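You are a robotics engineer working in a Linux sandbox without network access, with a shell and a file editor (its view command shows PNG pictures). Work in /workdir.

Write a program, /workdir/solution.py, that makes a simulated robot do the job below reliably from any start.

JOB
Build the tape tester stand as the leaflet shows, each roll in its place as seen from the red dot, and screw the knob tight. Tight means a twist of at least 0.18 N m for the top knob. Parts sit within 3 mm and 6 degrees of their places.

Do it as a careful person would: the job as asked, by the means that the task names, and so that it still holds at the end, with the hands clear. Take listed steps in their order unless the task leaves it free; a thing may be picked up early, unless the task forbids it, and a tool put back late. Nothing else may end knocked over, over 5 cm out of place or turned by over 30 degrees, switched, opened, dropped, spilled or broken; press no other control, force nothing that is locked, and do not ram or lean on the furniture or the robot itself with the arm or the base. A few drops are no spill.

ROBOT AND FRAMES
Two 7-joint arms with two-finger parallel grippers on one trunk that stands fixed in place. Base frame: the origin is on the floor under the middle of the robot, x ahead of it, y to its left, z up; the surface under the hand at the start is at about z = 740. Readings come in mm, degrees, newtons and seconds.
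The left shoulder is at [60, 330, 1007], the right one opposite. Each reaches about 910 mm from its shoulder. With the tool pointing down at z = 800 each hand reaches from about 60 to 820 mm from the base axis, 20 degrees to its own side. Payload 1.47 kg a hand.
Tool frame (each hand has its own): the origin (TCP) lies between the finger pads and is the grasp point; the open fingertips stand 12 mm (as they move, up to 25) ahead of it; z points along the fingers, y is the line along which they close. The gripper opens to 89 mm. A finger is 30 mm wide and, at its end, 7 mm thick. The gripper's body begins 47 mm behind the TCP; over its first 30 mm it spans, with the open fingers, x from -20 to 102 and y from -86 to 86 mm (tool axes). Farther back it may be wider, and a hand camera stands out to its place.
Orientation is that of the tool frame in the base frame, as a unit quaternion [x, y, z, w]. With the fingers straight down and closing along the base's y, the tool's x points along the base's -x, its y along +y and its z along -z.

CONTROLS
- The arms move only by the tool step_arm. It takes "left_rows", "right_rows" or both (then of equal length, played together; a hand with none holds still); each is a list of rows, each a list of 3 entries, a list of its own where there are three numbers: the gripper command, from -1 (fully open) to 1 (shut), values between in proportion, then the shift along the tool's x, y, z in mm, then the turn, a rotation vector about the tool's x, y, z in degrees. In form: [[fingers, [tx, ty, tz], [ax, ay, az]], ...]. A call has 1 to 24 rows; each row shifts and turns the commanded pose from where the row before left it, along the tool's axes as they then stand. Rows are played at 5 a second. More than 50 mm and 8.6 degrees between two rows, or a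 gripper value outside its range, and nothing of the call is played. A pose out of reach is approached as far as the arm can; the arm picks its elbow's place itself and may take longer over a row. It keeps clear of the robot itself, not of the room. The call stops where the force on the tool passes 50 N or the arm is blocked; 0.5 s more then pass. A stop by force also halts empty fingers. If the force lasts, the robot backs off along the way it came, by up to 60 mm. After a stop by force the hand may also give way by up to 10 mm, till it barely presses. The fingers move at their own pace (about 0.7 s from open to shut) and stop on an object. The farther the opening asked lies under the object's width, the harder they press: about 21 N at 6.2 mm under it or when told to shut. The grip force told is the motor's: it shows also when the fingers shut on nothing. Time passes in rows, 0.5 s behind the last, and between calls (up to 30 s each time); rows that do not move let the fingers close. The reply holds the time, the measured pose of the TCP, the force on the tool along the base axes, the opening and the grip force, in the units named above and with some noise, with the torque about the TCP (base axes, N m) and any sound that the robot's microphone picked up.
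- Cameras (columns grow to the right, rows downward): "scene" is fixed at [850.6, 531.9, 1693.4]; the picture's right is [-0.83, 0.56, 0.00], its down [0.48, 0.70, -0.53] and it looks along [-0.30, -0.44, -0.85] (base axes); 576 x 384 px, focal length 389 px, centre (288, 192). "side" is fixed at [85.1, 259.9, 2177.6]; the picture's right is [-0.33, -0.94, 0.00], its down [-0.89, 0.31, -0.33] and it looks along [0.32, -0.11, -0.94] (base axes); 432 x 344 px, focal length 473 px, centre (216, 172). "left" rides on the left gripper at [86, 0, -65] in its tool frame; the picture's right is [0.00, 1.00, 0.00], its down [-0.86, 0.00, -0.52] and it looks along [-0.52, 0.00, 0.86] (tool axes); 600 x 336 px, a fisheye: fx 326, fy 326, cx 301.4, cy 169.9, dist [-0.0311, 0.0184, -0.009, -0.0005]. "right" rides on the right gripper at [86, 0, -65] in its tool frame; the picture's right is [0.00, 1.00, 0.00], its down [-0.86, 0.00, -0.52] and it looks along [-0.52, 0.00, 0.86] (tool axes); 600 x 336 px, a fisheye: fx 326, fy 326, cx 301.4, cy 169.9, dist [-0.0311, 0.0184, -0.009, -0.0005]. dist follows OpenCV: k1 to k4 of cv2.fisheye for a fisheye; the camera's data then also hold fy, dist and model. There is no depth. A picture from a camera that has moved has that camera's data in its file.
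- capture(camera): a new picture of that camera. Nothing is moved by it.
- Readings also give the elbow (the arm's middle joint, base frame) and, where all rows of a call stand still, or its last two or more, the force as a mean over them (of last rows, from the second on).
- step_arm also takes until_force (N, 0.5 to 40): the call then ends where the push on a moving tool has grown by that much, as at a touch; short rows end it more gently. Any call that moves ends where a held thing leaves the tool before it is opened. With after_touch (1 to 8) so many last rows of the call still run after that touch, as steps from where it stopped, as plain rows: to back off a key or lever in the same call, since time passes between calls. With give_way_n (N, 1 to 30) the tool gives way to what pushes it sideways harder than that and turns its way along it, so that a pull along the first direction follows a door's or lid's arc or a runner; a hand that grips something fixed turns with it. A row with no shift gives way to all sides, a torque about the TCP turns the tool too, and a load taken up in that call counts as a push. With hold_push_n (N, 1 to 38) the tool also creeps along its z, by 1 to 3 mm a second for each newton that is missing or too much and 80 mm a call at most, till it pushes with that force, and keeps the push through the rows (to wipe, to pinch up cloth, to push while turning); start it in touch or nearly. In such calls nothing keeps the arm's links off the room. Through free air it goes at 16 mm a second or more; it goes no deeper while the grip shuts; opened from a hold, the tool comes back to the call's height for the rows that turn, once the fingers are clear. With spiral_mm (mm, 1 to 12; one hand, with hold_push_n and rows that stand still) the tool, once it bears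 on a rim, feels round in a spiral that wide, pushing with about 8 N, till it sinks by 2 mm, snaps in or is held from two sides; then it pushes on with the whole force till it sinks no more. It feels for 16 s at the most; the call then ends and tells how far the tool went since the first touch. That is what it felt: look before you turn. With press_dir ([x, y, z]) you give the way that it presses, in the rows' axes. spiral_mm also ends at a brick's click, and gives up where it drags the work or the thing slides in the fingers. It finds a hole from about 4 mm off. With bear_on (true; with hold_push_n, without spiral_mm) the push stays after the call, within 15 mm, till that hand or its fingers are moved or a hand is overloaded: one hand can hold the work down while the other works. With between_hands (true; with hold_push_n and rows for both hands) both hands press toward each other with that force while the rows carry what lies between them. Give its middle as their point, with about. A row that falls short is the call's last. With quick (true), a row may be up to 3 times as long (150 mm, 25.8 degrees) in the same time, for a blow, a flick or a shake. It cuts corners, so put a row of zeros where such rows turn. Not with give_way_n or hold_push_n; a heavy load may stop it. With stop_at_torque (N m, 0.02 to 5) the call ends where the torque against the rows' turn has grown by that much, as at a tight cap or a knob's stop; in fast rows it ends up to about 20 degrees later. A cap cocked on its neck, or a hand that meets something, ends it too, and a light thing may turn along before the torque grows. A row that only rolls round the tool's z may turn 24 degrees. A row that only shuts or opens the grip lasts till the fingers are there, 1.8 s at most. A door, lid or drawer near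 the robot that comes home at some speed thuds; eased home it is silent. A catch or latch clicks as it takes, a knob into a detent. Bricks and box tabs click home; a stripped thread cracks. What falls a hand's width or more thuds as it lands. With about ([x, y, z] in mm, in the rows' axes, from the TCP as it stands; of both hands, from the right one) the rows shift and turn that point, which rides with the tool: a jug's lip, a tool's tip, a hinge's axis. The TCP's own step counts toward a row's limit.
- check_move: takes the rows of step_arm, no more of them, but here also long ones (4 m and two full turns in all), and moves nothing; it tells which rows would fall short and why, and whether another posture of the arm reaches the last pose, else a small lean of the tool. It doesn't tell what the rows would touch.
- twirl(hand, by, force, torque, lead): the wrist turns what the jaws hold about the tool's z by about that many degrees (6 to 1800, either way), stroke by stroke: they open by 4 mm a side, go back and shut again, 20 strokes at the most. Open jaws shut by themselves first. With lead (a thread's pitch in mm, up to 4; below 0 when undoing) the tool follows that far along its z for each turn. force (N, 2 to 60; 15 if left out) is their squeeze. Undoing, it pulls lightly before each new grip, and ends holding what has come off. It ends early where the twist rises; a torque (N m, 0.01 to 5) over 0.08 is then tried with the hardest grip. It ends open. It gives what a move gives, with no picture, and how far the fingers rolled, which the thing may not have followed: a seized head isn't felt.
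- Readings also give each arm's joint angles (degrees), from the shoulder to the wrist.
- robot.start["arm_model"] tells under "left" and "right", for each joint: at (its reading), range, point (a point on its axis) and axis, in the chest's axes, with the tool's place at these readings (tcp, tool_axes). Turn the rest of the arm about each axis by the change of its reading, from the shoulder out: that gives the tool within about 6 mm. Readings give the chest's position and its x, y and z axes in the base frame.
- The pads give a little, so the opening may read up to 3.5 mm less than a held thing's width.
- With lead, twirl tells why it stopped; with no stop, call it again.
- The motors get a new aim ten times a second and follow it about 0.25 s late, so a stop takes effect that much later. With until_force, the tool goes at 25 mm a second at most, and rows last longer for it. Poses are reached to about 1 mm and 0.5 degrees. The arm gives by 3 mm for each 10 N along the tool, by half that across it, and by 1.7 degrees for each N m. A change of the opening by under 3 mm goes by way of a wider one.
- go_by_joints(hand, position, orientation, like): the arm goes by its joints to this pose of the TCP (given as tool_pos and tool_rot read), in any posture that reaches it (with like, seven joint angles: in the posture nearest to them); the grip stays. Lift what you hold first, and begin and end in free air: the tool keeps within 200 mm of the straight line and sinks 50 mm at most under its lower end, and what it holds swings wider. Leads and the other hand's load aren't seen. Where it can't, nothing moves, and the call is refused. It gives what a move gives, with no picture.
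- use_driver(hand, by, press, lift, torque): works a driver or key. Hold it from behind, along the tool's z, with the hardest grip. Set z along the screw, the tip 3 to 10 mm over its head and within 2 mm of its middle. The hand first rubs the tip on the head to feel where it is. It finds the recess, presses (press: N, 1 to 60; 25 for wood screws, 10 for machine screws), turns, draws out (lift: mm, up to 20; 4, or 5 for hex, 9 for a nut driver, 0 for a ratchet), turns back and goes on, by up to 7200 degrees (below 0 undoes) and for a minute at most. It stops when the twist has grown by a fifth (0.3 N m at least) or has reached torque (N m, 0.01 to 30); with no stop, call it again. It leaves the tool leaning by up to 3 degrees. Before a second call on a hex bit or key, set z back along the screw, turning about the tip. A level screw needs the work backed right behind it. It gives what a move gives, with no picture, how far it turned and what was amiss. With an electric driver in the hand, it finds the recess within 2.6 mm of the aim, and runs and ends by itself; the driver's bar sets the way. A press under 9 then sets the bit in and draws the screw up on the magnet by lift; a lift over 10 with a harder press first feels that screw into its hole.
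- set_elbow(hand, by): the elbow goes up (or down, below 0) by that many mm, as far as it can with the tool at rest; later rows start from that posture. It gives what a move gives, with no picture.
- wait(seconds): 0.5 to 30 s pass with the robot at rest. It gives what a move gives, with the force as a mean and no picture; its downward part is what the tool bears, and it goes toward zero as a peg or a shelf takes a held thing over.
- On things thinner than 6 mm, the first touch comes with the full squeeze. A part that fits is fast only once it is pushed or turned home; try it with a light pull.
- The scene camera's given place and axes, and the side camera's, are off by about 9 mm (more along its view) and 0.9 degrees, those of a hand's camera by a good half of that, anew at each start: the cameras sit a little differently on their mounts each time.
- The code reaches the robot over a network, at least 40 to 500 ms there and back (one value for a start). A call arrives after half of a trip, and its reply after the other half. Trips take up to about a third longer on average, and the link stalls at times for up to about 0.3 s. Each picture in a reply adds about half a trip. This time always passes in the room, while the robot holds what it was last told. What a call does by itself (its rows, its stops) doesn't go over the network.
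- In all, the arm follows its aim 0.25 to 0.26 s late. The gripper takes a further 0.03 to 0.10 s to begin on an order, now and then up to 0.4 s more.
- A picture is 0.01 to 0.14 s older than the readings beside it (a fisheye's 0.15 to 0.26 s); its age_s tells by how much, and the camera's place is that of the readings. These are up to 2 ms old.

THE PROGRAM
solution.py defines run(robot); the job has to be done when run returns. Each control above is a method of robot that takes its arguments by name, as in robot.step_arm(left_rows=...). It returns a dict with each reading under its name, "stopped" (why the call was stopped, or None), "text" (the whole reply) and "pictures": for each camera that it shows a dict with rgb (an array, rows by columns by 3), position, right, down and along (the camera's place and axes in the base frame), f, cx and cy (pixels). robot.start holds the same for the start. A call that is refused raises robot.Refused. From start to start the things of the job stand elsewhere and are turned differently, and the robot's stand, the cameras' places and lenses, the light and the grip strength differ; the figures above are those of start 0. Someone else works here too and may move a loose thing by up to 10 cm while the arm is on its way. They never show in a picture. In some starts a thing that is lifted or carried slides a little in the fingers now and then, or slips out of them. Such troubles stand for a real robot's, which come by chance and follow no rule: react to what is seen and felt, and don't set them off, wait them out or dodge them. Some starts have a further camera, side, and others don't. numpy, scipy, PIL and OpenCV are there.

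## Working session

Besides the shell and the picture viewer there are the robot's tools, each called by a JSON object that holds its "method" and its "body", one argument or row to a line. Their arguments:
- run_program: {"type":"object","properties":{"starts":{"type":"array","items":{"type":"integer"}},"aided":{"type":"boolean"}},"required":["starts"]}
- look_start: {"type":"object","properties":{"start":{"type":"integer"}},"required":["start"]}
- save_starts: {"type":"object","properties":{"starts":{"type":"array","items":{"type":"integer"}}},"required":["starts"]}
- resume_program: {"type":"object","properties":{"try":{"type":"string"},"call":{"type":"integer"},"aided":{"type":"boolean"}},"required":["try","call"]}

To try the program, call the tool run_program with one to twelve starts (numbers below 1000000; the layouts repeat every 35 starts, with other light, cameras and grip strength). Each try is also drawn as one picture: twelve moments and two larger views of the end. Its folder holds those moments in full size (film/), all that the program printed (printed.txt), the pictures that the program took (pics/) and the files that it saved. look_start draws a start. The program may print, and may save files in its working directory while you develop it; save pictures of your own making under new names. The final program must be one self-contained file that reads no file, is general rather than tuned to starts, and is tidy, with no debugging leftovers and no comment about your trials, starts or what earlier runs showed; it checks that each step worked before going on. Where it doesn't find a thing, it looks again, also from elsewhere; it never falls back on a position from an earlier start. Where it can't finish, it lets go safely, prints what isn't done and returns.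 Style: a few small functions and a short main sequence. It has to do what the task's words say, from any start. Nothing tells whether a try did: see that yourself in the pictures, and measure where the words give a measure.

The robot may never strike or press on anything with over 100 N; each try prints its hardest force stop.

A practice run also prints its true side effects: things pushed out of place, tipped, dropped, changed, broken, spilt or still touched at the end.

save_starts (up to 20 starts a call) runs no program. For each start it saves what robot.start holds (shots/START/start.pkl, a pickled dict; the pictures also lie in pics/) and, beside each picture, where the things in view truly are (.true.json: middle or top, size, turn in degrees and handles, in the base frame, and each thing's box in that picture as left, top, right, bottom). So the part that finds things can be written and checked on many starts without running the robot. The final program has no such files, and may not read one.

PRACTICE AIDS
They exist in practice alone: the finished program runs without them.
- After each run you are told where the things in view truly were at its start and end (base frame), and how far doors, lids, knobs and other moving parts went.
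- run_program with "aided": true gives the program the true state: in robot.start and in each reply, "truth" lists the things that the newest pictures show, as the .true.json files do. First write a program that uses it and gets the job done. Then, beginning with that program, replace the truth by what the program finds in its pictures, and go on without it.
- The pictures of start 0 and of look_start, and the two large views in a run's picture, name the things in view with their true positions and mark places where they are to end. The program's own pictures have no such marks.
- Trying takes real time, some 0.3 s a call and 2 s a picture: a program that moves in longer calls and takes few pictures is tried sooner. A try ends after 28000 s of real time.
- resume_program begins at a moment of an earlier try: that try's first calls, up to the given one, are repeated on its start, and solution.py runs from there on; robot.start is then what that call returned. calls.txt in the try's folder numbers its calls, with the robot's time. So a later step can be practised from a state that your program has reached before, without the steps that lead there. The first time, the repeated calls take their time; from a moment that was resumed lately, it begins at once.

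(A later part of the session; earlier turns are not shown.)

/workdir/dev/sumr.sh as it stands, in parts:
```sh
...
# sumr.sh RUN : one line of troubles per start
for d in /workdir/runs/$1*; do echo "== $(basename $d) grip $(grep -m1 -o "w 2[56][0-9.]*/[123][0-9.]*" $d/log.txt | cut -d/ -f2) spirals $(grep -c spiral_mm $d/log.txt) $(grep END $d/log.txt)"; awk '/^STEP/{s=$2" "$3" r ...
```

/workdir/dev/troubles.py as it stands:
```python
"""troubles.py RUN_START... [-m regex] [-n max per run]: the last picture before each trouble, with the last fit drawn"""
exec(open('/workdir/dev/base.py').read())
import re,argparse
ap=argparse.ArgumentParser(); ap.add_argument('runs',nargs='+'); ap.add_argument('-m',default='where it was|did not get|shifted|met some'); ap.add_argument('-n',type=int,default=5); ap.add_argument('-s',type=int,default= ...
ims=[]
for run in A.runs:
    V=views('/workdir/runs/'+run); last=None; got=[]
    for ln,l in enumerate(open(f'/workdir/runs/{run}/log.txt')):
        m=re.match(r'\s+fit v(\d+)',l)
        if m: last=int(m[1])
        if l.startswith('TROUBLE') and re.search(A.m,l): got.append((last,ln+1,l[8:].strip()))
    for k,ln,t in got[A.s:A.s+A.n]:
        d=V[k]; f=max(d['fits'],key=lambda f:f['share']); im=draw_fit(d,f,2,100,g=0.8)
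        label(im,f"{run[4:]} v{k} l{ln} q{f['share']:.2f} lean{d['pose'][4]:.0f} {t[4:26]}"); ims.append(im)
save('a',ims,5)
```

View /workdir/view/b.png

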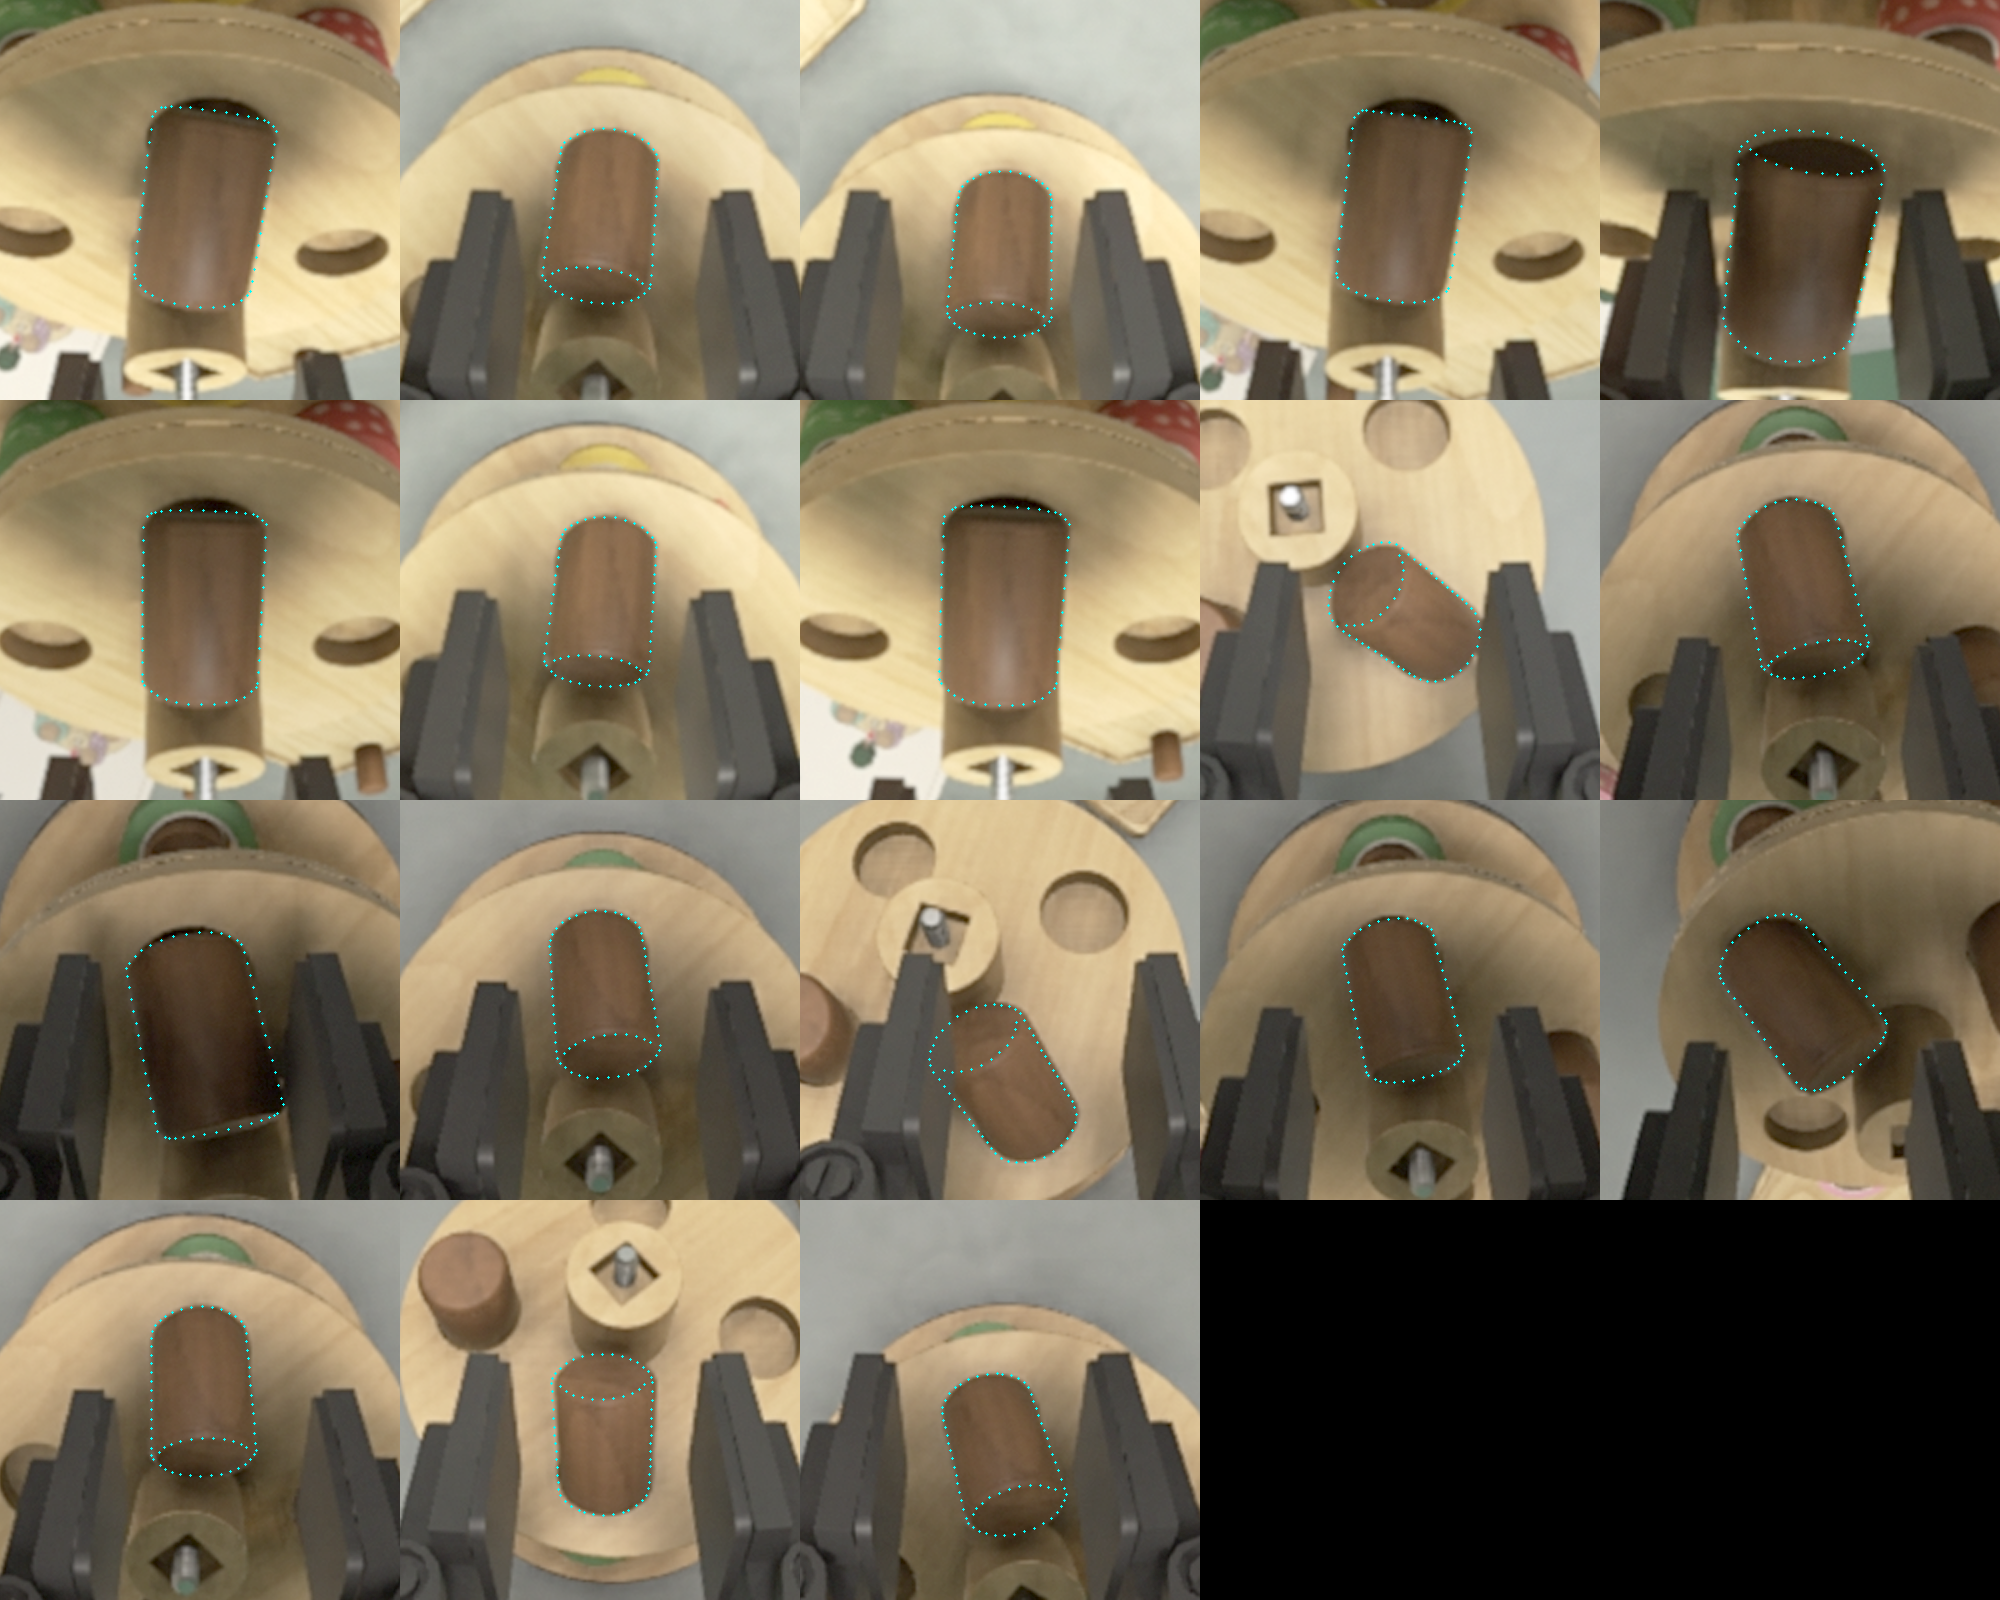

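View /workdir/view/a.png

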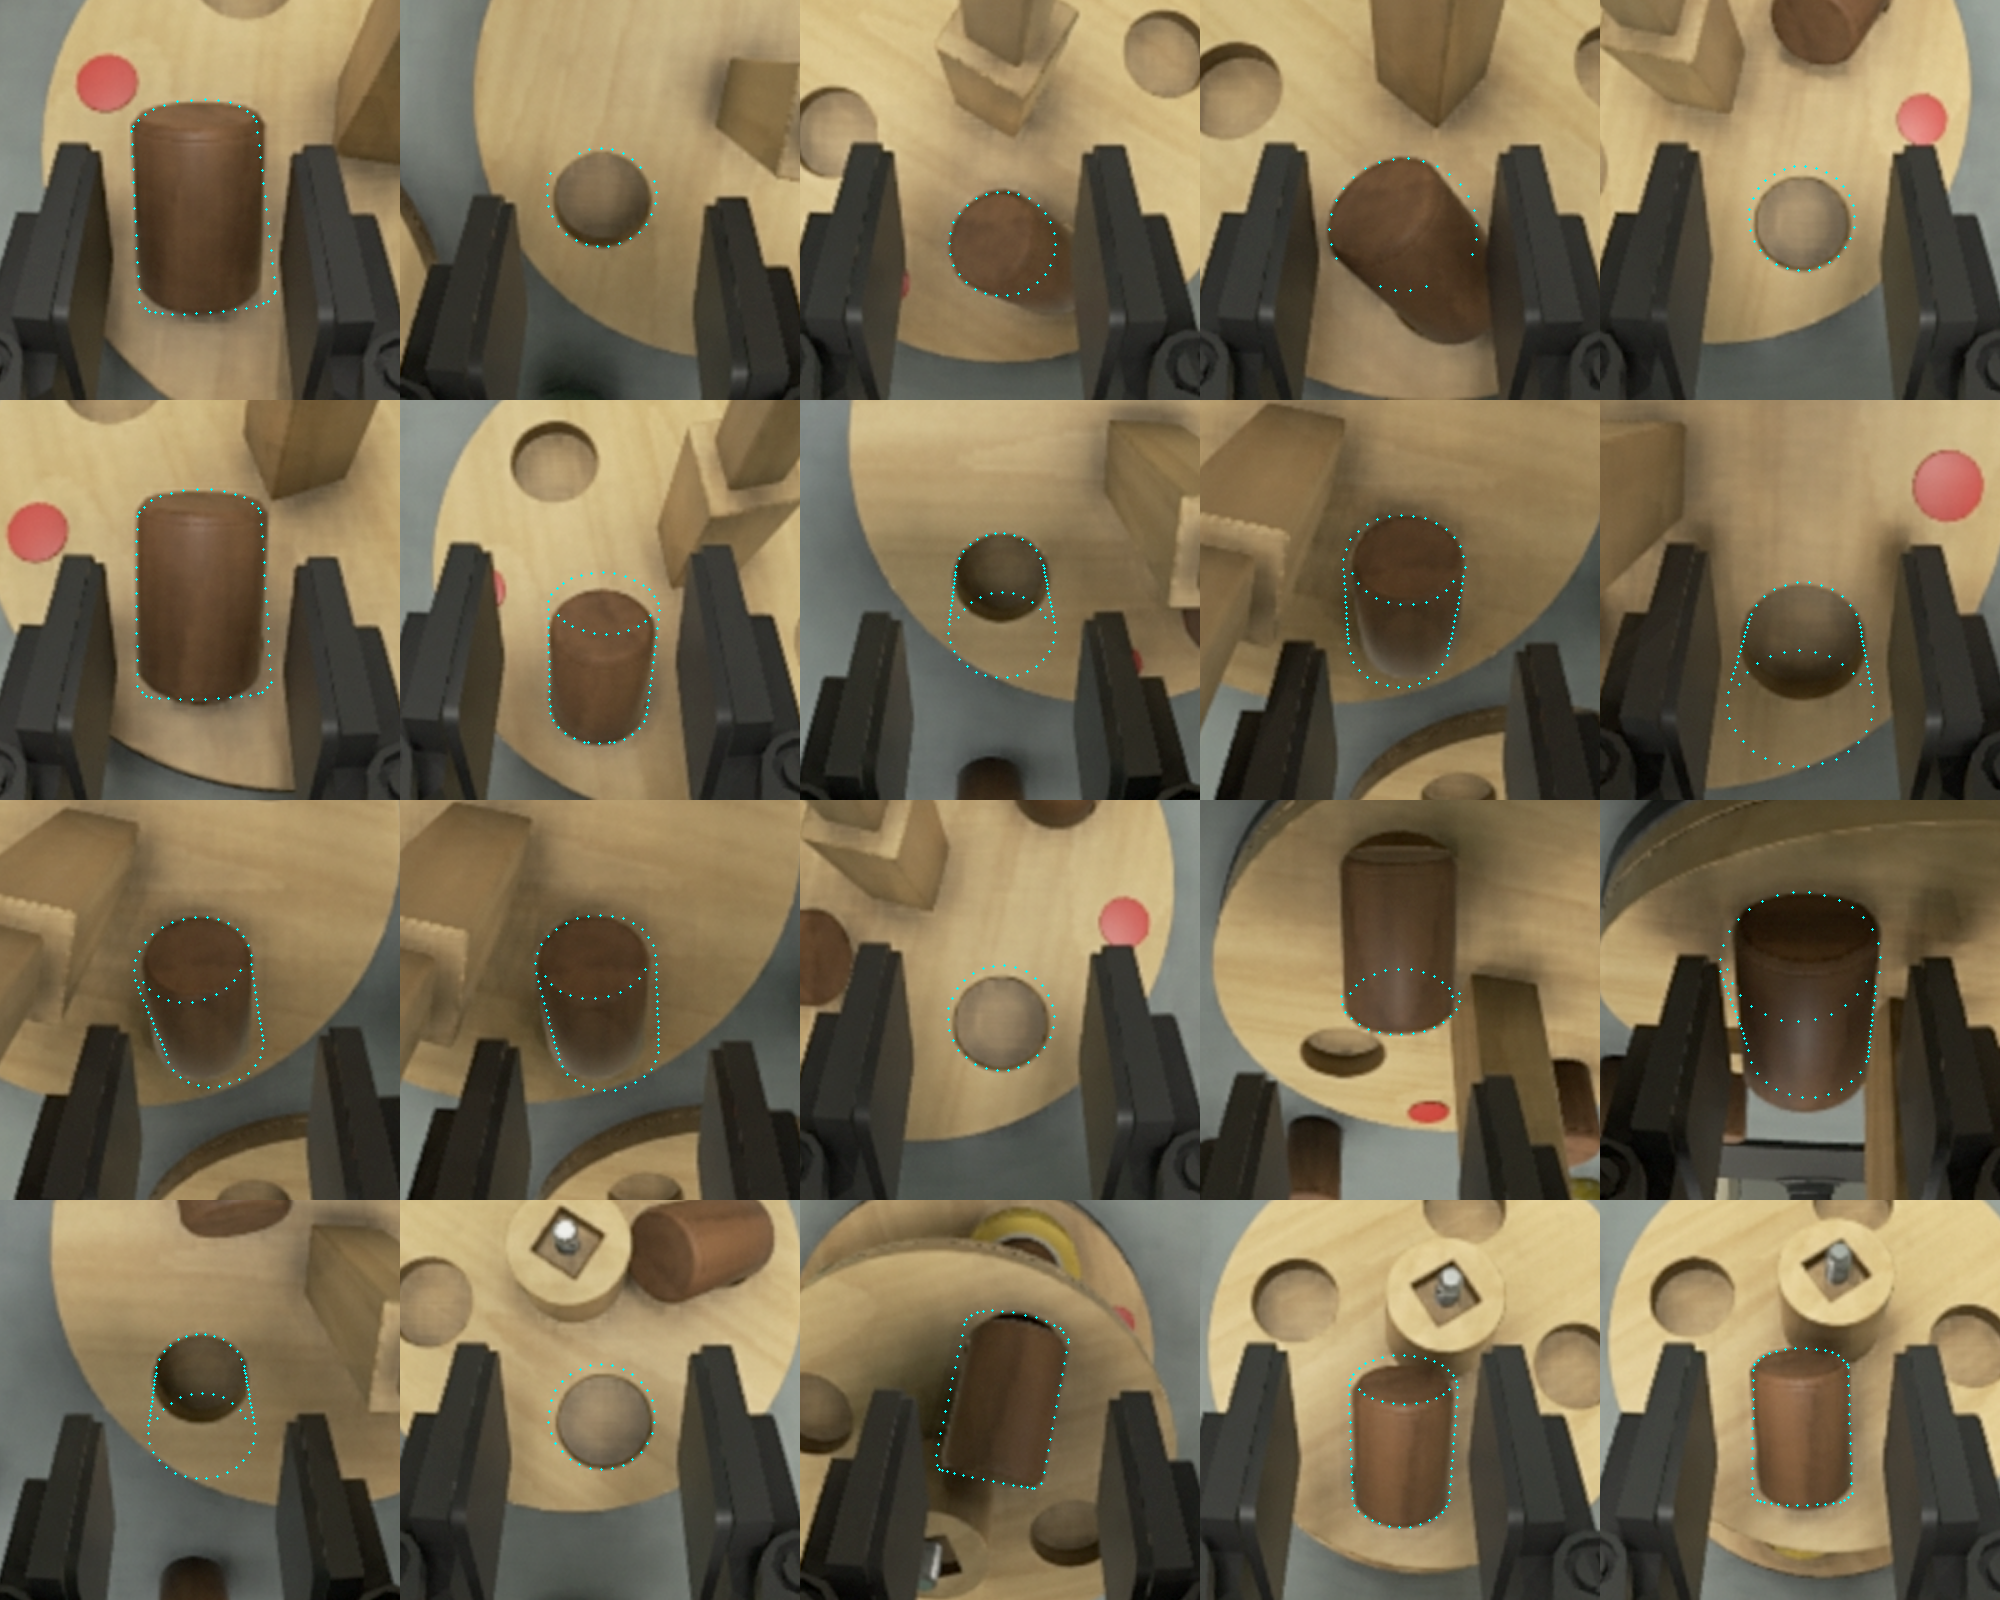

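```bash
cd /workdir && for s in 0 1 2 4 6 8 10 11; do echo "=== $s"; grep -n "^STEP\|^TROUBLE\|^VIA\|^TIPPED\|heard" runs/041_start$s/log.txt | sed 's/^\([0-9]*\):#.*heard/\1:heard/; s/TROUBLE the peg has left the fingers/slip/; s/TROUBLE the peg is not seen in its place/unseen/; s/TROUBLE the peg is not where it was/NOTWHERE/; s/TROUBLE no hand can get at the peg/NOPLAN/; s/ call [0-9]*//' | grep -v "round 0" | tr -s ' ' | cut -c1-90 | tr '\n' '|' | cut -c1-3300; echo; done
```

```text
=== 0
115:VIA LETGO peg [533. -12. 985. 100. 25.]|116:heard: thud']|118:slip|122:unseen|123:STEP peg 1 round 1|145:TIPPED peg [ 615. -159. 744.] 91 13 0.89|471:VIA LETGO peg [556. 15. 970. -60. 25.]|474:slip|478:unseen|479:STEP peg 1 round 1|501:TIPPED peg [546. 17. 842.] 103 -24 0.57|505:TIPPED peg [ 615. -159. 744.] 91 13 0.89|507:VIA right [556. 13. 879. -24. -35.] tip_by 90 peg [546. 17. 842.] 103|521:NOTWHERE|522:STEP peg 1 round 2|545:TIPPED peg [546. 20. 848.] 62 159 0.57|549:TIPPED peg [ 615. -159. 743.] 89 13 0.82|551:VIA left [551. 19. 881. 339. 1.] tip_by 0 peg [546. 20. 848.] 62|562:NOTWHERE|563:STEP peg 1 round 3|585:TIPPED peg [548. 16. 844.] 95 330 0.66|589:TIPPED peg [ 615. -159. 744.] 91 12 0.95|591:VIA right [562. 8. 882. 330. -35.] tip_by 90 peg [548. 16. 844.] 95|603:TIPPED peg [548. 16. 844.] 84 158 0.55|604:VIA right [556. 12. 881. 338. -23.] tip_by 77 peg [548. 16. 844.] 84|616:NOTWHERE|617:STEP peg 1 round 4|639:TIPPED peg [546. 18. 841.] 103 -26 0.61|643:TIPPED peg [ 615. -159. 744.] 91 13 0.89|645:VIA right [556. 13. 879. -26. -35.] tip_by 72 peg [546. 18. 841.] 103|659:NOTWHERE|660:STEP peg 1 round 5|683:TIPPED peg [547. 21. 848.] 55 155 0.6|687:TIPPED peg [ 615. -159. 743.] 89 13 0.84|689:VIA right [549. 20. 885. 335. 37.] tip_by -44 peg [547. 21. 848.] 55|701:NOTWHERE|702:STEP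 peg 1 round 6|724:TIPPED peg [548. 16. 847.] 92 148 0.7|726:VIA left [554. 12. 883. 328. -15.] tip_by 70 peg [548. 16. 847.] 92|758:TIPPED peg [431. 179. 737.] 85 34 0.98|800:TIPPED peg [ 616. -158. 742.] 86 11 0.75|801:VIA left [441. 185. 774. 34. -35.] tip_by 85 peg [431. 179. 737.] 85|837:VIA LETGO peg [475. 17. 985. 30. 25.]|838:heard: thud']|840:slip|842:STEP peg 2 round 1|863:TIPPED peg [ 615. -159. 744.] 91 13 0.89|865:VIA left [ 613. -149. 780. 283. 45.] tip_by 0 peg [ 615. -159. 744.] 91|896:TIPPED peg [419. 180. 737.] 86 129 0.95|897:VIA right [412. 189. 775. 129. -35.] tip_by 86 peg [419. 180. 737.] 86|952:TROUBLE no peg is in sight|953:STEP peg 3 round 1|973:TROUBLE no peg is in sight|974:STEP peg 3 round 2|1006:TIPPED peg [263. 27. 739.] 88 16 0.98|1007:VIA left [282. 32. 774. 196. 53.] tip_by -88 peg [263. 27. 739.] 88|1050:VIA LETGO peg [490. 76. 973. -60. 25.]|1053:slip|1057:unseen|1058:STEP peg 3 round 3|1080:TIPPED peg [495. 77. 848.] 56 76 0.82|1082:VIA left [500. 94. 883. 256. 53.] tip_by -56 peg [495. 77. 848.] 56|1094:TIPPED peg [495. 85. 848.] 90 80 0.55|1095:VIA left [499. 105. 882. 260. 57.] tip_by -90 peg [495. 85. 848.] 90|1102:VIA make room ('peg', 2)|1103:VIA left [553. 73. 882. 20. 12.] tip_by 0 peg [555. 74. 838.] 0|1104:VIA left [553. 73. 882. 20. 12.] tip_by 0 peg [555. 74. 838.] 0|1128:VIA make room ('peg', 0)|1129:VIA left [492. 15. 882. 250. 12.] tip_by 0 peg [491. 14. 838.] 0|1130:VIA left [492. 15. 882. 250. 12.] tip_by 0 peg [491. 14. 838.] 0|1149:VIA make room ('peg', 1)|1150:VIA left [552. 13. 882. 330. 12.] tip_by 0 peg [553. 12. 838.] 0|1151:VIA left [552. 13. 882. 330. 12.] tip_by 0 peg [553. 12. 838.] 0|1161:NOTWHERE|1162:STEP peg 3 round 4|1187:TIPPED peg [494. 88. 848.] 60 78 0.78|1189:VIA left [497. 103. 882. 258. 57.] tip_by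 -60 peg [494. 88. 848.] 60|1201:TIPPED peg [493. 83. 838.] 73 81 0.91|1202:VIA left [554. 12. 880. 330. 0.] tip_by 0 peg [554. 12. 839.] 0|1213:NOTWHERE|1214:STEP peg 3 round 

=== 1
87:VIA LETGO peg [546. 68. 965. 90. 25.]|88:heard: thud']|90:slip|94:unseen|95:STEP peg 0 round 1|126:TIPPED peg [645. 447. 744.] 53 177 0.36|127:NOTWHERE|128:STEP peg 0 round 2|204:VIA LETGO peg [534. 141. 882. -70. 25.]|207:slip|211:unseen|212:STEP peg 1 round 1|243:TIPPED peg [449. -49. 738.] 88 104 1.0|324:VIA LETGO peg [451. 82. 986. 20. 25.]|325:heard: thud']|327:slip|331:unseen|332:STEP peg 3 round 1|354:VIA left [454. 81. 808. 60. 12.] tip_by 0 peg [454. 82. 764.] 0|384:TIPPED peg [449. -49. 738.] 88 104 1.0|641:VIA LETGO peg [ 530. 146. 965. -100. 50.]|644:slip|648:unseen|649:STEP peg 1 round 1|671:TIPPED peg [530. 149. 849.] 56 83 0.78|673:VIA left [531. 163. 883. 263. 57.] tip_by -56 peg [530. 149. 849.] 56|685:TIPPED peg [529. 145. 838.] 70 85 1.0|686:VIA make room ('peg', 0)|687:VIA left [539. 77. 883. 330. 12.] tip_by 0 peg [540. 76. 839.] 0|688:VIA left [539. 77. 883. 330. 12.] tip_by 0 peg [540. 76. 839.] 0|699:NOTWHERE|700:STEP peg 1 round 2|725:TIPPED peg [530. 146. 849.] 52 84 0.85|727:VIA left [539. 78. 884. 330. 12.] tip_by 0 peg [540. 77. 840.] 0|738:NOTWHERE|739:STEP peg 1 round 3|764:TIPPED peg [529. 152. 849.] 62 84 0.84|768:TIPPED peg [449. -48. 739.] 88 104 1.0|770:VIA left [531. 167. 883. 264. 57.] tip_by -62 peg [529. 152. 849.] 62|782:TIPPED peg [529. 145. 838.] 71 84 0.98|783:VIA left [539. 76. 881. 330. 0.] tip_by 0 peg [539. 76. 840.] 0|794:NOTWHERE|795:STEP peg 1 round 4|820:TIPPED peg [529. 149. 849.] 62 86 0.81|822:VIA left [531. 163. 884. 266. 53.] tip_by -62 peg [529. 149. 849.] 62|834:TIPPED peg [529. 145. 838.] 71 85 0.98|835:VIA right [537. 79. 885.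 340. 25.] tip_by 0 peg [540. 78. 840.] 0|857:NOPLAN|858:STEP peg 1 round 5|880:TIPPED peg [529. 146. 849.] 51 86 0.82|884:TIPPED peg [450. -50. 739.] 89 284 0.99|886:VIA left [530. 156. 885. 266. 45.] tip_by -51 peg [529. 146. 849.] 51|898:TIPPED peg [529. 145. 849.] 90 86 0.57|899:VIA left [531. 172. 883. 266. 57.] tip_by -90 peg [529. 145. 849.] 90|906:NOPLAN|907:STEP peg 1 round 6|929:TIPPED peg [529. 152. 849.] 62 85 0.88|931:VIA left [531. 172. 883. 265. 57.] tip_by -62 peg [529. 152. 849.] 62|943:TIPPED peg [529. 145. 838.] 71 85 1.0|944:NOPLAN|945:STEP peg 1 round 7|967:TIPPED peg [529. 149. 849.] 62 85 0.84|969:VIA left [530. 157. 886. 265. 41.] tip_by -62 peg [529. 149. 849.] 62|981:TIPPED peg [529. 145. 849.] 90 86 0.62|982:VIA left [530. 158. 884. 266. 53.] tip_by -72 peg [529. 145. 849.] 90|992:TIPPED peg [529. 147. 847.] 86 86 0.59|1047:TIPPED peg [449. -49. 739.] 89 104 0.93|1112:VIA right [454. -69. 773. 104. 57.] tip_by -91 peg [449. -49. 739.] 89|1330:VIA LETGO knob [508. 100. 958. 123. 0.]|1333:TROUBLE the knob has left the fingers|1335:STEP knob 0 round 1|1366:TIPPED knob [701. 112. 740.] 183 8 0.69|1367:VIA right [697. 111. 777. 8. 33.] tip_by 0 knob [701. 112. 740.] 183|1380:TIPPED knob [702. 110. 739.] 178 137 0.81|1402:TIPPED knob [421. -41. 740.] 185 345 0.65|1403:VIA right [435. -45. 774. 525. 57.] tip_by -90 knob [421. -41. 740.] 185|1415:TIPPED knob [422. -40. 740.] 182 32 0.83|1439:TIPPED knob [420. -39. 740.] 93 181 0.67|1440:VIA left [406. -40. 777. 361. 37.] tip_by -72 knob [420. -39. 740.] 93|1453:TIPPED knob [419. -39. 740.] 89 180 0.86|

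=== 2
203:VIA LETGO peg [569. 88. 866. 20. 35.]|206:slip|210:unseen|211:STEP peg 3 round 1|233:TIPPED peg [466. 137. 740.] 89 156 1.0|459:VIA LETGO peg [576. 26. 932. 30. 25.]|462:slip|466:unseen|467:STEP peg 0 round 1|489:TIPPED peg [574. 10. 849.] 61 247 0.73|491:VIA right [570. 0. 885. 427. 45.] tip_by -61 peg [574. 10. 849.] 61|502:TIPPED peg [575. 17. 848.] 89 69 0.62|503:VIA left [571. 7. 885. 249. -35.] tip_by 91 peg [575. 17. 848.] 89|516:TIPPED peg [569. -1. 849.] 57 251 0.33|517:NOTWHERE|518:STEP peg 0 round 2|540:TIPPED peg [575. 24. 849.] 56 246 0.82|544:TIPPED peg [466. 136. 740.] 89 156 1.0|546:VIA right [571. 15. 885. 426. 45.] tip_by -56 peg [575. 24. 849.] 56|558:TIPPED peg [576. 18. 848.] 89 68 0.73|559:VIA left [571. 7. 885. 248. -35.] tip_by 91 peg [576. 18. 848.] 89|572:TIPPED peg [570. -2. 849.] 56 245 0.3|573:NOTWHERE|574:STEP peg 0 round 3|596:TIPPED peg [574. 12. 849.] 61 247 0.74|600:TIPPED peg [466. 137. 740.] 91 157 0.96|602:VIA right [571. 5. 886. 427. 41.] tip_by -61 peg [574. 12. 849.] 61|613:NOTWHERE|614:STEP peg 0 round 4|636:TIPPED peg [574. 9. 849.] 61 247 0.66|640:TIPPED peg [466. 137. 740.] 90 156 1.0|642:VIA right [568. -4. 885. 427. 45.] tip_by -61 peg [574. 9. 849.] 61|653:TIPPED peg [575. 16. 848.] 89 69 0.57|654:VIA right [572. 9. 885. 69. 41.] tip_by -73 peg [575. 16. 848.] 89|666:NOTWHERE|667:STEP peg 0 round 5|689:TIPPED peg [574. 24. 849.] 56 247 0.8|691:VIA right [569. 12. 886. 427. 41.] tip_by -56 peg [574. 24. 849.] 56|703:NOTWHERE|704:STEP peg 0 round 6|726:TIPPED peg [574. 12. 849.] 61 247 0.76|730:TIPPED peg [466. 137. 740.] 90 157 0.95|732:VIA right [570. 2. 886. 427. 37.] tip_by -61 peg [574. 12. 849.] 61|743:TIPPED peg [575. 17. 849.] 55 72 0.46|744:VIA left [577. 23. 886. 252. 37.] tip_by -55 peg [575. 17. 849.] 55|757:VIA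 left [571. 7. 881. 330. 0.] tip_by 0 peg [571. 7. 840.] 0|768:TIPPED peg [576. 17. 847.] 87 39 0.61|769:VIA left [569. 12. 884. 39. 41.] tip_by -74 peg [576. 17. 847.] 87|777:VIA right [572. 11. 882. 65. 37.] tip_by -70 peg [575. 16. 845.] 93|881:VIA LETGO peg [567. 20. 985. 40. 25.]|882:heard: thud']|884:slip|886:STEP peg 2 round 1|907:TIPPED peg [526. 230. 740.] 90 326 1.0|909:VIA left [536. 223. 777. 326. -35.] tip_by 90 peg [526. 230. 740.] 90|964:TROUBLE no peg is in sight|965:STEP peg 3 round 1|985:TROUBLE no peg is in sight|986:STEP peg 3 round 2|1007:TROUBLE no peg is in sight|1008:STEP peg 3 round 3|1029:TROUBLE no peg is in sight|1030:STEP peg 3 round 4|1051:TROUBLE no peg is in sight|1052:STEP peg 3 round 5|1073:TROUBLE no peg is in sight|1074:STEP peg 3 round 6|1095:TROUBLE no peg is in sight|1096:STEP peg 3 round 7|1117:TROUBLE no peg is in sight|1118:STEP peg 3 round 8|1139:TROUBLE no peg is in sight|1140:STEP peg 3 round 9|1161:TROUBLE no peg is in sight|1162:TROUBLE it did not work out|

=== 4
73:VIA LETGO peg [ 553. -11. 842. -120. 25.]|76:slip|80:unseen|81:STEP peg 0 round 1|104:TIPPED peg [543. -19. 764.] 96 9 0.88|106:VIA right [552. -17. 801. 9. -27.] tip_by 72 peg [543. -19. 764.] 96|118:TIPPED peg [546. -16. 764.] 90 13 0.54|180:VIA LETGO peg [457. 10. 985. -40. 25.]|181:heard: thud, thud']|183:slip|187:unseen|188:STEP peg 1 round 1|262:VIA LETGO peg [451. -40. 938. -40. 12.]|263:heard: thud, thud']|265:slip|269:unseen|270:STEP peg 2 round 1|293:TIPPED peg [375. 111. 738.] 87 286 1.0|350:VIA LETGO peg [512. -83. 832. 60. 25.]|353:slip|357:unseen|358:STEP peg 3 round 1|381:TIPPED peg [375. 111. 738.] 88 286 1.0|385:TIPPED peg [ 506. -155. 738.] 87 45 0.91|592:VIA right [372. 121. 775. 466. -35.] tip_by 74 peg [375. 111. 738.] 88|633:VIA LETGO peg [535.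 -20. 944. 10. 25.]|636:slip|640:unseen|641:STEP peg 0 round 1|663:TIPPED peg [549. -20. 848.] 56 28 0.66|667:TIPPED peg [ 506. -155. 738.] 88 45 0.89|669:VIA left [558. -15. 885. 28. -35.] tip_by 56 peg [549. -20. 848.] 56|681:TIPPED peg [562. -5. 848.] 59 18 0.52|687:NOTWHERE|688:STEP peg 0 round 2|711:TIPPED peg [550. -6. 848.] 52 39 0.75|715:TIPPED peg [ 505. -155. 740.] 91 45 0.93|717:VIA left [561. 2. 883. 219. 53.] tip_by -52 peg [550. -6. 848.] 52|771:NOPLAN|772:STEP peg 1 round 1|795:TIPPED peg [ 506. -155. 738.] 87 44 0.93|797:NOPLAN|798:STEP peg 1 round 2|829:TIPPED peg [ 506. -156. 734.] 79 45 0.8|830:NOPLAN|831:STEP peg 1 round 3|855:TIPPED peg [455. -37. 848.] 48 322 0.48|857:VIA left [511. -74. 883. 320. 12.] tip_by 0 peg [512. -75. 839.] 0|869:NOTWHERE|870:STEP peg 1 round 4|893:TIPPED peg [ 506. -155. 738.] 88 45 0.91|895:NOPLAN|896:STEP peg 1 round 5|919:TIPPED peg [ 506. -155. 740.] 91 45 0.95|921:NOPLAN|922:STEP peg 1 round 6|949:VIA left [458. -32. 884. 210. 25.] tip_by 0 peg [455. -34. 839.] 0|961:NOTWHERE|962:STEP peg 1 round 7|985:TIPPED peg [ 506. -155. 738.] 88 45 0.91|987:NOPLAN|988:STEP peg 1 round 8|1019:TIPPED peg [ 506. -155. 738.] 88 44 0.98|1020:NOPLAN|1021:STEP peg 1 round 9|1046:TIPPED peg [455. -36. 848.] 49 318 0.46|1048:VIA right [509. -84. 884. 70. 43.] tip_by 0 peg [512. -75. 839.] 0|1059:NOTWHERE|1060:TROUBLE it did not work out|

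=== 6
135:VIA LETGO peg [619. -66. 830. 90. 25.]|138:slip|142:unseen|143:STEP peg 1 round 1|164:TIPPED peg [629. -65. 764.] 98 27 0.88|166:VIA right [635. -62. 800. 27. -15.] tip_by 72 peg [629. -65. 764.] 98|178:TIPPED peg [636. -59. 764.] 58 15 0.58|179:VIA right [642. -57. 800. 15. -15.] tip_by 58 peg [636. -59. 764.] 58|190:TROUBLE the peg has shifted|191:STEP peg 1 round 2|212:TIPPED peg [629. -60. 761.] 85 6 0.73|214:VIA right [637. -59. 797. 6. -15.] tip_by 68 peg [629. -60. 761.] 85|226:TIPPED peg [637. -61. 764.] 57 11 0.61|227:VIA right [644. -60. 800. 11. -15.] tip_by 57 peg [637. -61. 764.] 57|237:TIPPED peg [637. -61. 764.] 59 11 0.63|305:VIA LETGO peg [622. 10. 858. -90. 25.]|308:slip|312:unseen|313:STEP peg 2 round 1|335:TIPPED peg [620. -2. 764.] 62 244 0.73|337:VIA left [620. -1. 798. 244. 5.] tip_by 50 peg [620. -2. 764.] 62|349:TIPPED peg [620. -2. 764.] 58 81 0.29|350:NOTWHERE|351:STEP peg 2 round 2|374:TIPPED peg [620. 8. 764.] 55 238 0.91|376:VIA left [623. 12. 801. 418. -35.] tip_by 0 peg [620. 8. 764.] 55|388:TIPPED peg [619. 1. 759.] 81 239 0.73|389:VIA left [626. 13. 794. 239. 53.] tip_by -79 peg [619. 1. 759.] 81|659:VIA LETGO peg [ 552. -121. 985. 70. 43.]|660:heard: thud']|662:slip|664:STEP peg 0 round 1|685:TIPPED peg [ 517. -130. 740.] 90 207 1.0|773:VIA LETGO peg [ 620. 67. 985. -110. 43.]|774:heard: thud']|776:slip|778:STEP peg 2 round 1|799:TIPPED peg [ 517. -130. 740.] 90 27 1.0|811:TIPPED peg [651. 91. 740.] 91 43 1.0|812:VIA left [658. 97. 777. 43. -31.] tip_by 72 peg [651. 91. 740.] 91|866:VIA left [ 510. -134. 777. 207. -19.] tip_by 72 peg [ 517. -130. 740.] 90|910:VIA LETGO peg [552. 8. 905. -60. 25.]|913:slip|1090:VIA LETGO knob [ 583. -29. 968. -180. -0.]|1091:heard: thud']|1093:TROUBLE the knob has left the fingers|1095:STEP knob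 0 round 1|1127:TIPPED knob [ 437. -111. 740.] 128 157 0.66|1128:VIA right [ 429. -107. 777. 337. 37.] tip_by -72 knob [ 437. -111. 740.] 128|1141:TIPPED knob [ 436. -111. 740.] 128 161 0.86|1164:TIPPED knob [412. -27. 740.] 93 230 0.71|1165:VIA left [405. -36. 776. 410. 41.] tip_by -72 knob [412. -27. 740.] 93|1179:TIPPED knob [412. -28. 740.] 89 230 0.88|

=== 8
120:TIPPED peg [645. 258. 744.] 55 203 0.22|121:NOTWHERE|122:STEP peg 1 round 1|164:VIA LETGO peg [393. 88. 961. 20. 35.]|165:heard: thud']|167:slip|171:unseen|172:STEP peg 1 round 2|194:TIPPED peg [436. 171. 764.] 54 275 0.53|196:VIA make room ('peg', 0)|197:NOPLAN|198:STEP peg 1 round 3|221:TIPPED peg [436. 173. 764.] 57 273 0.46|226:NOPLAN|227:STEP peg 1 round 4|250:TIPPED peg [436. 170. 764.] 60 272 0.64|255:NOPLAN|256:STEP peg 1 round 5|282:TIPPED peg [433. 168. 763.] 89 265 0.77|284:NOPLAN|285:STEP peg 1 round 6|308:TIPPED peg [434. 168. 764.] 89 86 0.75|313:NOPLAN|314:STEP peg 1 round 7|340:TIPPED peg [435. 170. 764.] 60 270 0.66|342:NOPLAN|343:STEP peg 1 round 8|366:TIPPED peg [434. 169. 764.] 92 88 0.75|371:NOPLAN|372:STEP peg 1 round 9|395:TIPPED peg [434. 168. 764.] 90 266 0.76|400:NOPLAN|401:TROUBLE it did not work out|

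=== 10
74:VIA LETGO peg [500. -36. 909. 10. 25.]|75:heard: thud']|77:slip|81:unseen|82:STEP peg 0 round 1|105:TIPPED peg [506. -51. 764.] 99 101 0.97|107:VIA right [509. -66. 798. 101. 57.] tip_by -81 peg [506. -51. 764.] 99|140:TIPPED peg [561. 135. 739.] 58 162 0.18|141:NOTWHERE|142:STEP peg 0 round 2|274:VIA LETGO peg [526. 55. 985. -80. 25.]|275:heard: thud']|277:slip|281:unseen|282:STEP peg 3 round 1|312:TIPPED peg [402. -79. 739.] 88 13 1.0|596:VIA LETGO peg [494. -37. 985. 40. 25.]|597:heard: thud']|599:slip|601:STEP peg 2 round 1|632:TIPPED peg [402. -80. 739.] 88 13 1.0|646:TIPPED peg [440. 18. 739.] 89 76 1.0|647:VIA left [387. -83. 773. 13. 57.] tip_by -74 peg [402. -80. 739.] 88|704:VIA right [428. 21. 776. 346. 45.] tip_by 0 peg [440. 18. 739.] 89|735:TIPPED peg [418. 120. 739.] 90 80 1.0|736:VIA left [421. 135. 774. 260. 57.] tip_by -90 peg [418. 120. 739.] 90|942:VIA right [718. 18. 776. 30. 25.] tip_by 0 knob [721. 19. 740.] 0|989:VIA LETGO knob [ 533. -4. 962. -176. -0.]|992:TROUBLE the knob has left the fingers|994:STEP knob 0 round 1|1017:TIPPED knob [948. 608. 740.] 124 271 0.32|1019:TROUBLE no knob is in sight|1020:STEP knob 0 round 2|1043:TIPPED knob [957. 607. 740.] 126 270 0.29|1045:TROUBLE no knob is in sight|1046:STEP knob 0 round 3|1069:TIPPED knob [941. 605. 740.] 91 265 0.15|1071:TROUBLE no knob is in sight|1072:STEP knob 0 round 4|1095:TIPPED knob [944. 608. 740.] 124 271 0.3|1097:TROUBLE no knob is in sight|1098:STEP knob 0 round 5|1121:TIPPED knob [943. 604. 740.] 90 73 0.11|1123:TROUBLE no knob is in sight|1124:STEP knob 0 round 6|1147:TIPPED knob [950. 611. 740.] 122 270 0.29|1149:TROUBLE no knob is in sight|1150:STEP knob 0 round 7|1173:TIPPED knob [958. 608. 740.] 123 270 0.32|1175:TROUBLE no knob is in sight|1176:STEP knob 0 round 8|1199:TIPPED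 knob [951. 607. 740.] 124 269 0.27|1201:TROUBLE no knob is in sight|1202:STEP knob 0 round 9|1225:TIPPED knob [957. 612. 740.] 123 271 0.27|1227:TROUBLE no knob is in sight|1228:TROUBLE it did not work out|

=== 11
133:VIA LETGO peg [438. 107. 985. -80. 35.]|134:heard: thud']|136:slip|138:STEP peg 2 round 1|211:VIA LETGO peg [404. 23. 958. 20. 25.]|212:heard: thud, thud']|214:slip|218:unseen|219:STEP peg 3 round 1|449:TIPPED peg [291. 263. 740.] 91 118 0.68|459:TIPPED peg [278. 85. 739.] 89 7 1.0|512:VIA LETGO peg [401. 20. 985. -10. 25.]|513:heard: thud']|515:slip|517:STEP peg 1 round 1|541:TIPPED peg [283. 77. 740.] 49 263 0.49|543:VIA left [396. 13. 893. 0. 43.] tip_by 0 peg [405. 13. 848.] 0|605:TIPPED peg [291. 263. 739.] 89 117 1.0|606:VIA left [283. 71. 777. 263. -35.] tip_by 49 peg [283. 77. 740.] 49|617:TIPPED peg [278. 88. 740.] 90 8 0.96|618:VIA right [289. 89. 777. 8. -35.] tip_by 90 peg [278. 88. 740.] 90|637:TROUBLE go_by_joints was refused: it found no way there; nothing moved|641:TROUBLE the arm fell short|642:STEP peg 2 round 1|643:TROUBLE go_by_joints was refused: it found no way there; nothing moved|647:TROUBLE the arm fell short|648:STEP peg 2 round 2|649:TROUBLE go_by_joints was refused: it found no way there; nothing moved|653:TROUBLE the arm fell short|654:STEP peg 2 round 3|655:TROUBLE go_by_joints was refused: it found no way there; nothing moved|659:TROUBLE the arm fell short|660:STEP peg 2 round 4|661:TROUBLE go_by_joints was refused: it found no way there; nothing moved|665:TROUBLE the arm fell short|666:STEP peg 2 round 5|667:TROUBLE go_by_joints was refused: it found no way there; nothing moved|671:TROUBLE the arm fell short|672:STEP peg 2 round 6|673:TROUBLE go_by_joints was refused: it found no way there; nothing moved|677:TROUBLE the arm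 fell short|678:STEP peg 2 round 7|679:TROUBLE go_by_joints was refused: it found no way there; nothing moved|683:TROUBLE the arm fell short|684:STEP peg 2 round 8|685:TROUBLE go_by_joints was refused: it found no way there; nothing moved|689:TROUBLE the arm fell short|690:STEP peg 2 round 9|691:TROUBLE go_by_joints was refused: it found no way there; nothing moved|695:TROUBLE the arm fell short|696:TROUBLE it did not work out|697:TROUBLE go_by_joints was refused: it found no way there; nothing moved|701:TROUBLE the arm fell short|
```

```bash
cd /workdir && grep -n -m1 -B14 -A14 "fell short" runs/041_start11/log.txt | cut -c1-260; python dev/troubles.py 041_start1 041_start2 041_start4 041_start6 -n 6
```

```text
627-   fit v99 sight [255.3  82.6 752.4 -11.1  89.2   7.1] d [-3.67 -2.24 -0.29  1.63 -0.13 -1.02] q 0.99
628-#534 959.9 r step {'until_force': 4} at [285.3  86.6 815.8   8.3 -34.8] e [ 0.3  0.1 -0.8] w 32.2/0.2 F [-0.5, 0.0, -0.4]  
629-#535 962.1 r step {'until_force': 4} at [285.4  86.2 775.8   8.3 -34.9] e [ 0.4 -0.3 -0.8] w 32.2/0.1 F [1.0, -0.6, 0.1]  
630-#536 963.2 r wait  at [285.4  86.1 776.1   8.3 -34.8] e [ 0.4 -0.4 -0.5] w 32.2/0.0 F [0.1, 0.0, 0.0]  
631-   fit v100 sight [253.2  81.7 754.5 -13.5  92.4   8.4] d [-2.08 -0.88  2.12 -2.38  3.23  1.31] q 0.59
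632-#538 964.5 r step  at [285.4  86.1 776.    8.3 -34.8] e [ 0.4 -0.4 -0.6] w 25.4/27.6 F [-0.4, 0.5, 0.6]  
633-#539 966.1 r step  at [285.8  87.1 820.8   8.1 -35.2] e [ 0.8  0.6 -0.8] w 25.4/27.5 F [-0.6, 0.0, -1.5]  
634-#540 968.6 r step  at [285.6  86.5 985.1   8.1 -35.1] e [ 0.6 -0.   0.1] w 25.4/28.1 F [0.2, -0.6, -0.6]  
635-#541 970.0 r go_b  at [316.3 119.3 984.6   1.8  -5. ] e [ 0.  0. -0.] w 25.4/27.8 F [-0.1, -0.1, -0.3]  
636-#542 971.4 r go_b  at [347.2 151.8 985.6  -4.2  24.9] e [0. 0. 0.] w 25.4/27.9 F [-0.6, -0.2, -0.6]  
637-TROUBLE go_by_joints was refused: it found no way there; nothing moved
638-#543 971.4 r go_b  at [347.2 151.8 985.6  -4.2  24.9] e [0. 0. 0.] w 25.4/27.9 F [-0.6, -0.2, -0.6]  
639-#544 973.9 r step  at [376.6 183.  985.7  -9.9  54.1] e [-1.2 -0.9  0.7] w 25.4/28.0 F [0.2, 0.0, -0.1]  
640-#545 974.7 r step {'until_force': 4} at [376.4 183.4 983.4  -9.9  54. ] e [ -1.4  -0.5 180.1] w 25.4/28.2 F [-0.1, -0.9, -0.4]  ['right hand out of reach, approached as far as the arm can: row 1 (row 1: the arm would meet the other arm; short by 6.0 mm and
641:TROUBLE the arm fell short
642-STEP peg 2 round 1 call 545
643-TROUBLE go_by_joints was refused: it found no way there; nothing moved
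644-#546 974.7 r go_b  at [376.4 183.4 983.4  -9.9  54. ] e [0. 0. 0.] w 25.4/28.2 F [-0.1, -0.9, -0.4]  ['right hand out of reach, approached as far as the arm can: row 1 (row 1: the arm would meet the other arm; short by 6.0 mm and 0.0 degrees)']
645-#547 975.6 r step  at [376.4 183.4 983.6  -9.9  54. ] e [-1.4 -0.5 -1.4] w 25.4/27.5 F [-0.9, 0.6, 0.3]  
646-#548 976.5 r step {'until_force': 4} at [376.4 183.4 983.6  -9.9  54. ] e [ -1.4  -0.5 180.3] w 25.4/27.7 F [0.4, 0.3, 0.1]  ['right hand out of reach, approached as far as the arm can: row 1 (row 1: the arm would meet the other arm; short by 8.0 mm and 0.
647-TROUBLE the arm fell short
648-STEP peg 2 round 2 call 548
649-TROUBLE go_by_joints was refused: it found no way there; nothing moved
650-#549 976.5 r go_b  at [376.4 183.4 983.6  -9.9  54. ] e [0. 0. 0.] w 25.4/27.7 F [0.4, 0.3, 0.1]  ['right hand out of reach, approached as far as the arm can: row 1 (row 1: the arm would meet the other arm; short by 8.0 mm and 0.0 degrees)']
651-#550 977.4 r step  at [376.4 183.4 983.6  -9.9  54. ] e [-1.4 -0.5 -1.4] w 25.4/27.5 F [-0.3, 0.2, -0.8]  
652-#551 978.3 r step {'until_force': 4} at [376.4 183.4 983.6  -9.9  54. ] e [ -1.4  -0.5 180.3] w 25.4/27.6 F [0.1, -0.9, 0.2]  ['right hand out of reach, approached as far as the arm can: row 1 (row 1: the arm would meet the other arm; short by 8.0 mm and 0
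653-TROUBLE the arm fell short
654-STEP peg 2 round 3 call 551
655-TROUBLE go_by_joints was refused: it found no way there; nothing moved
```

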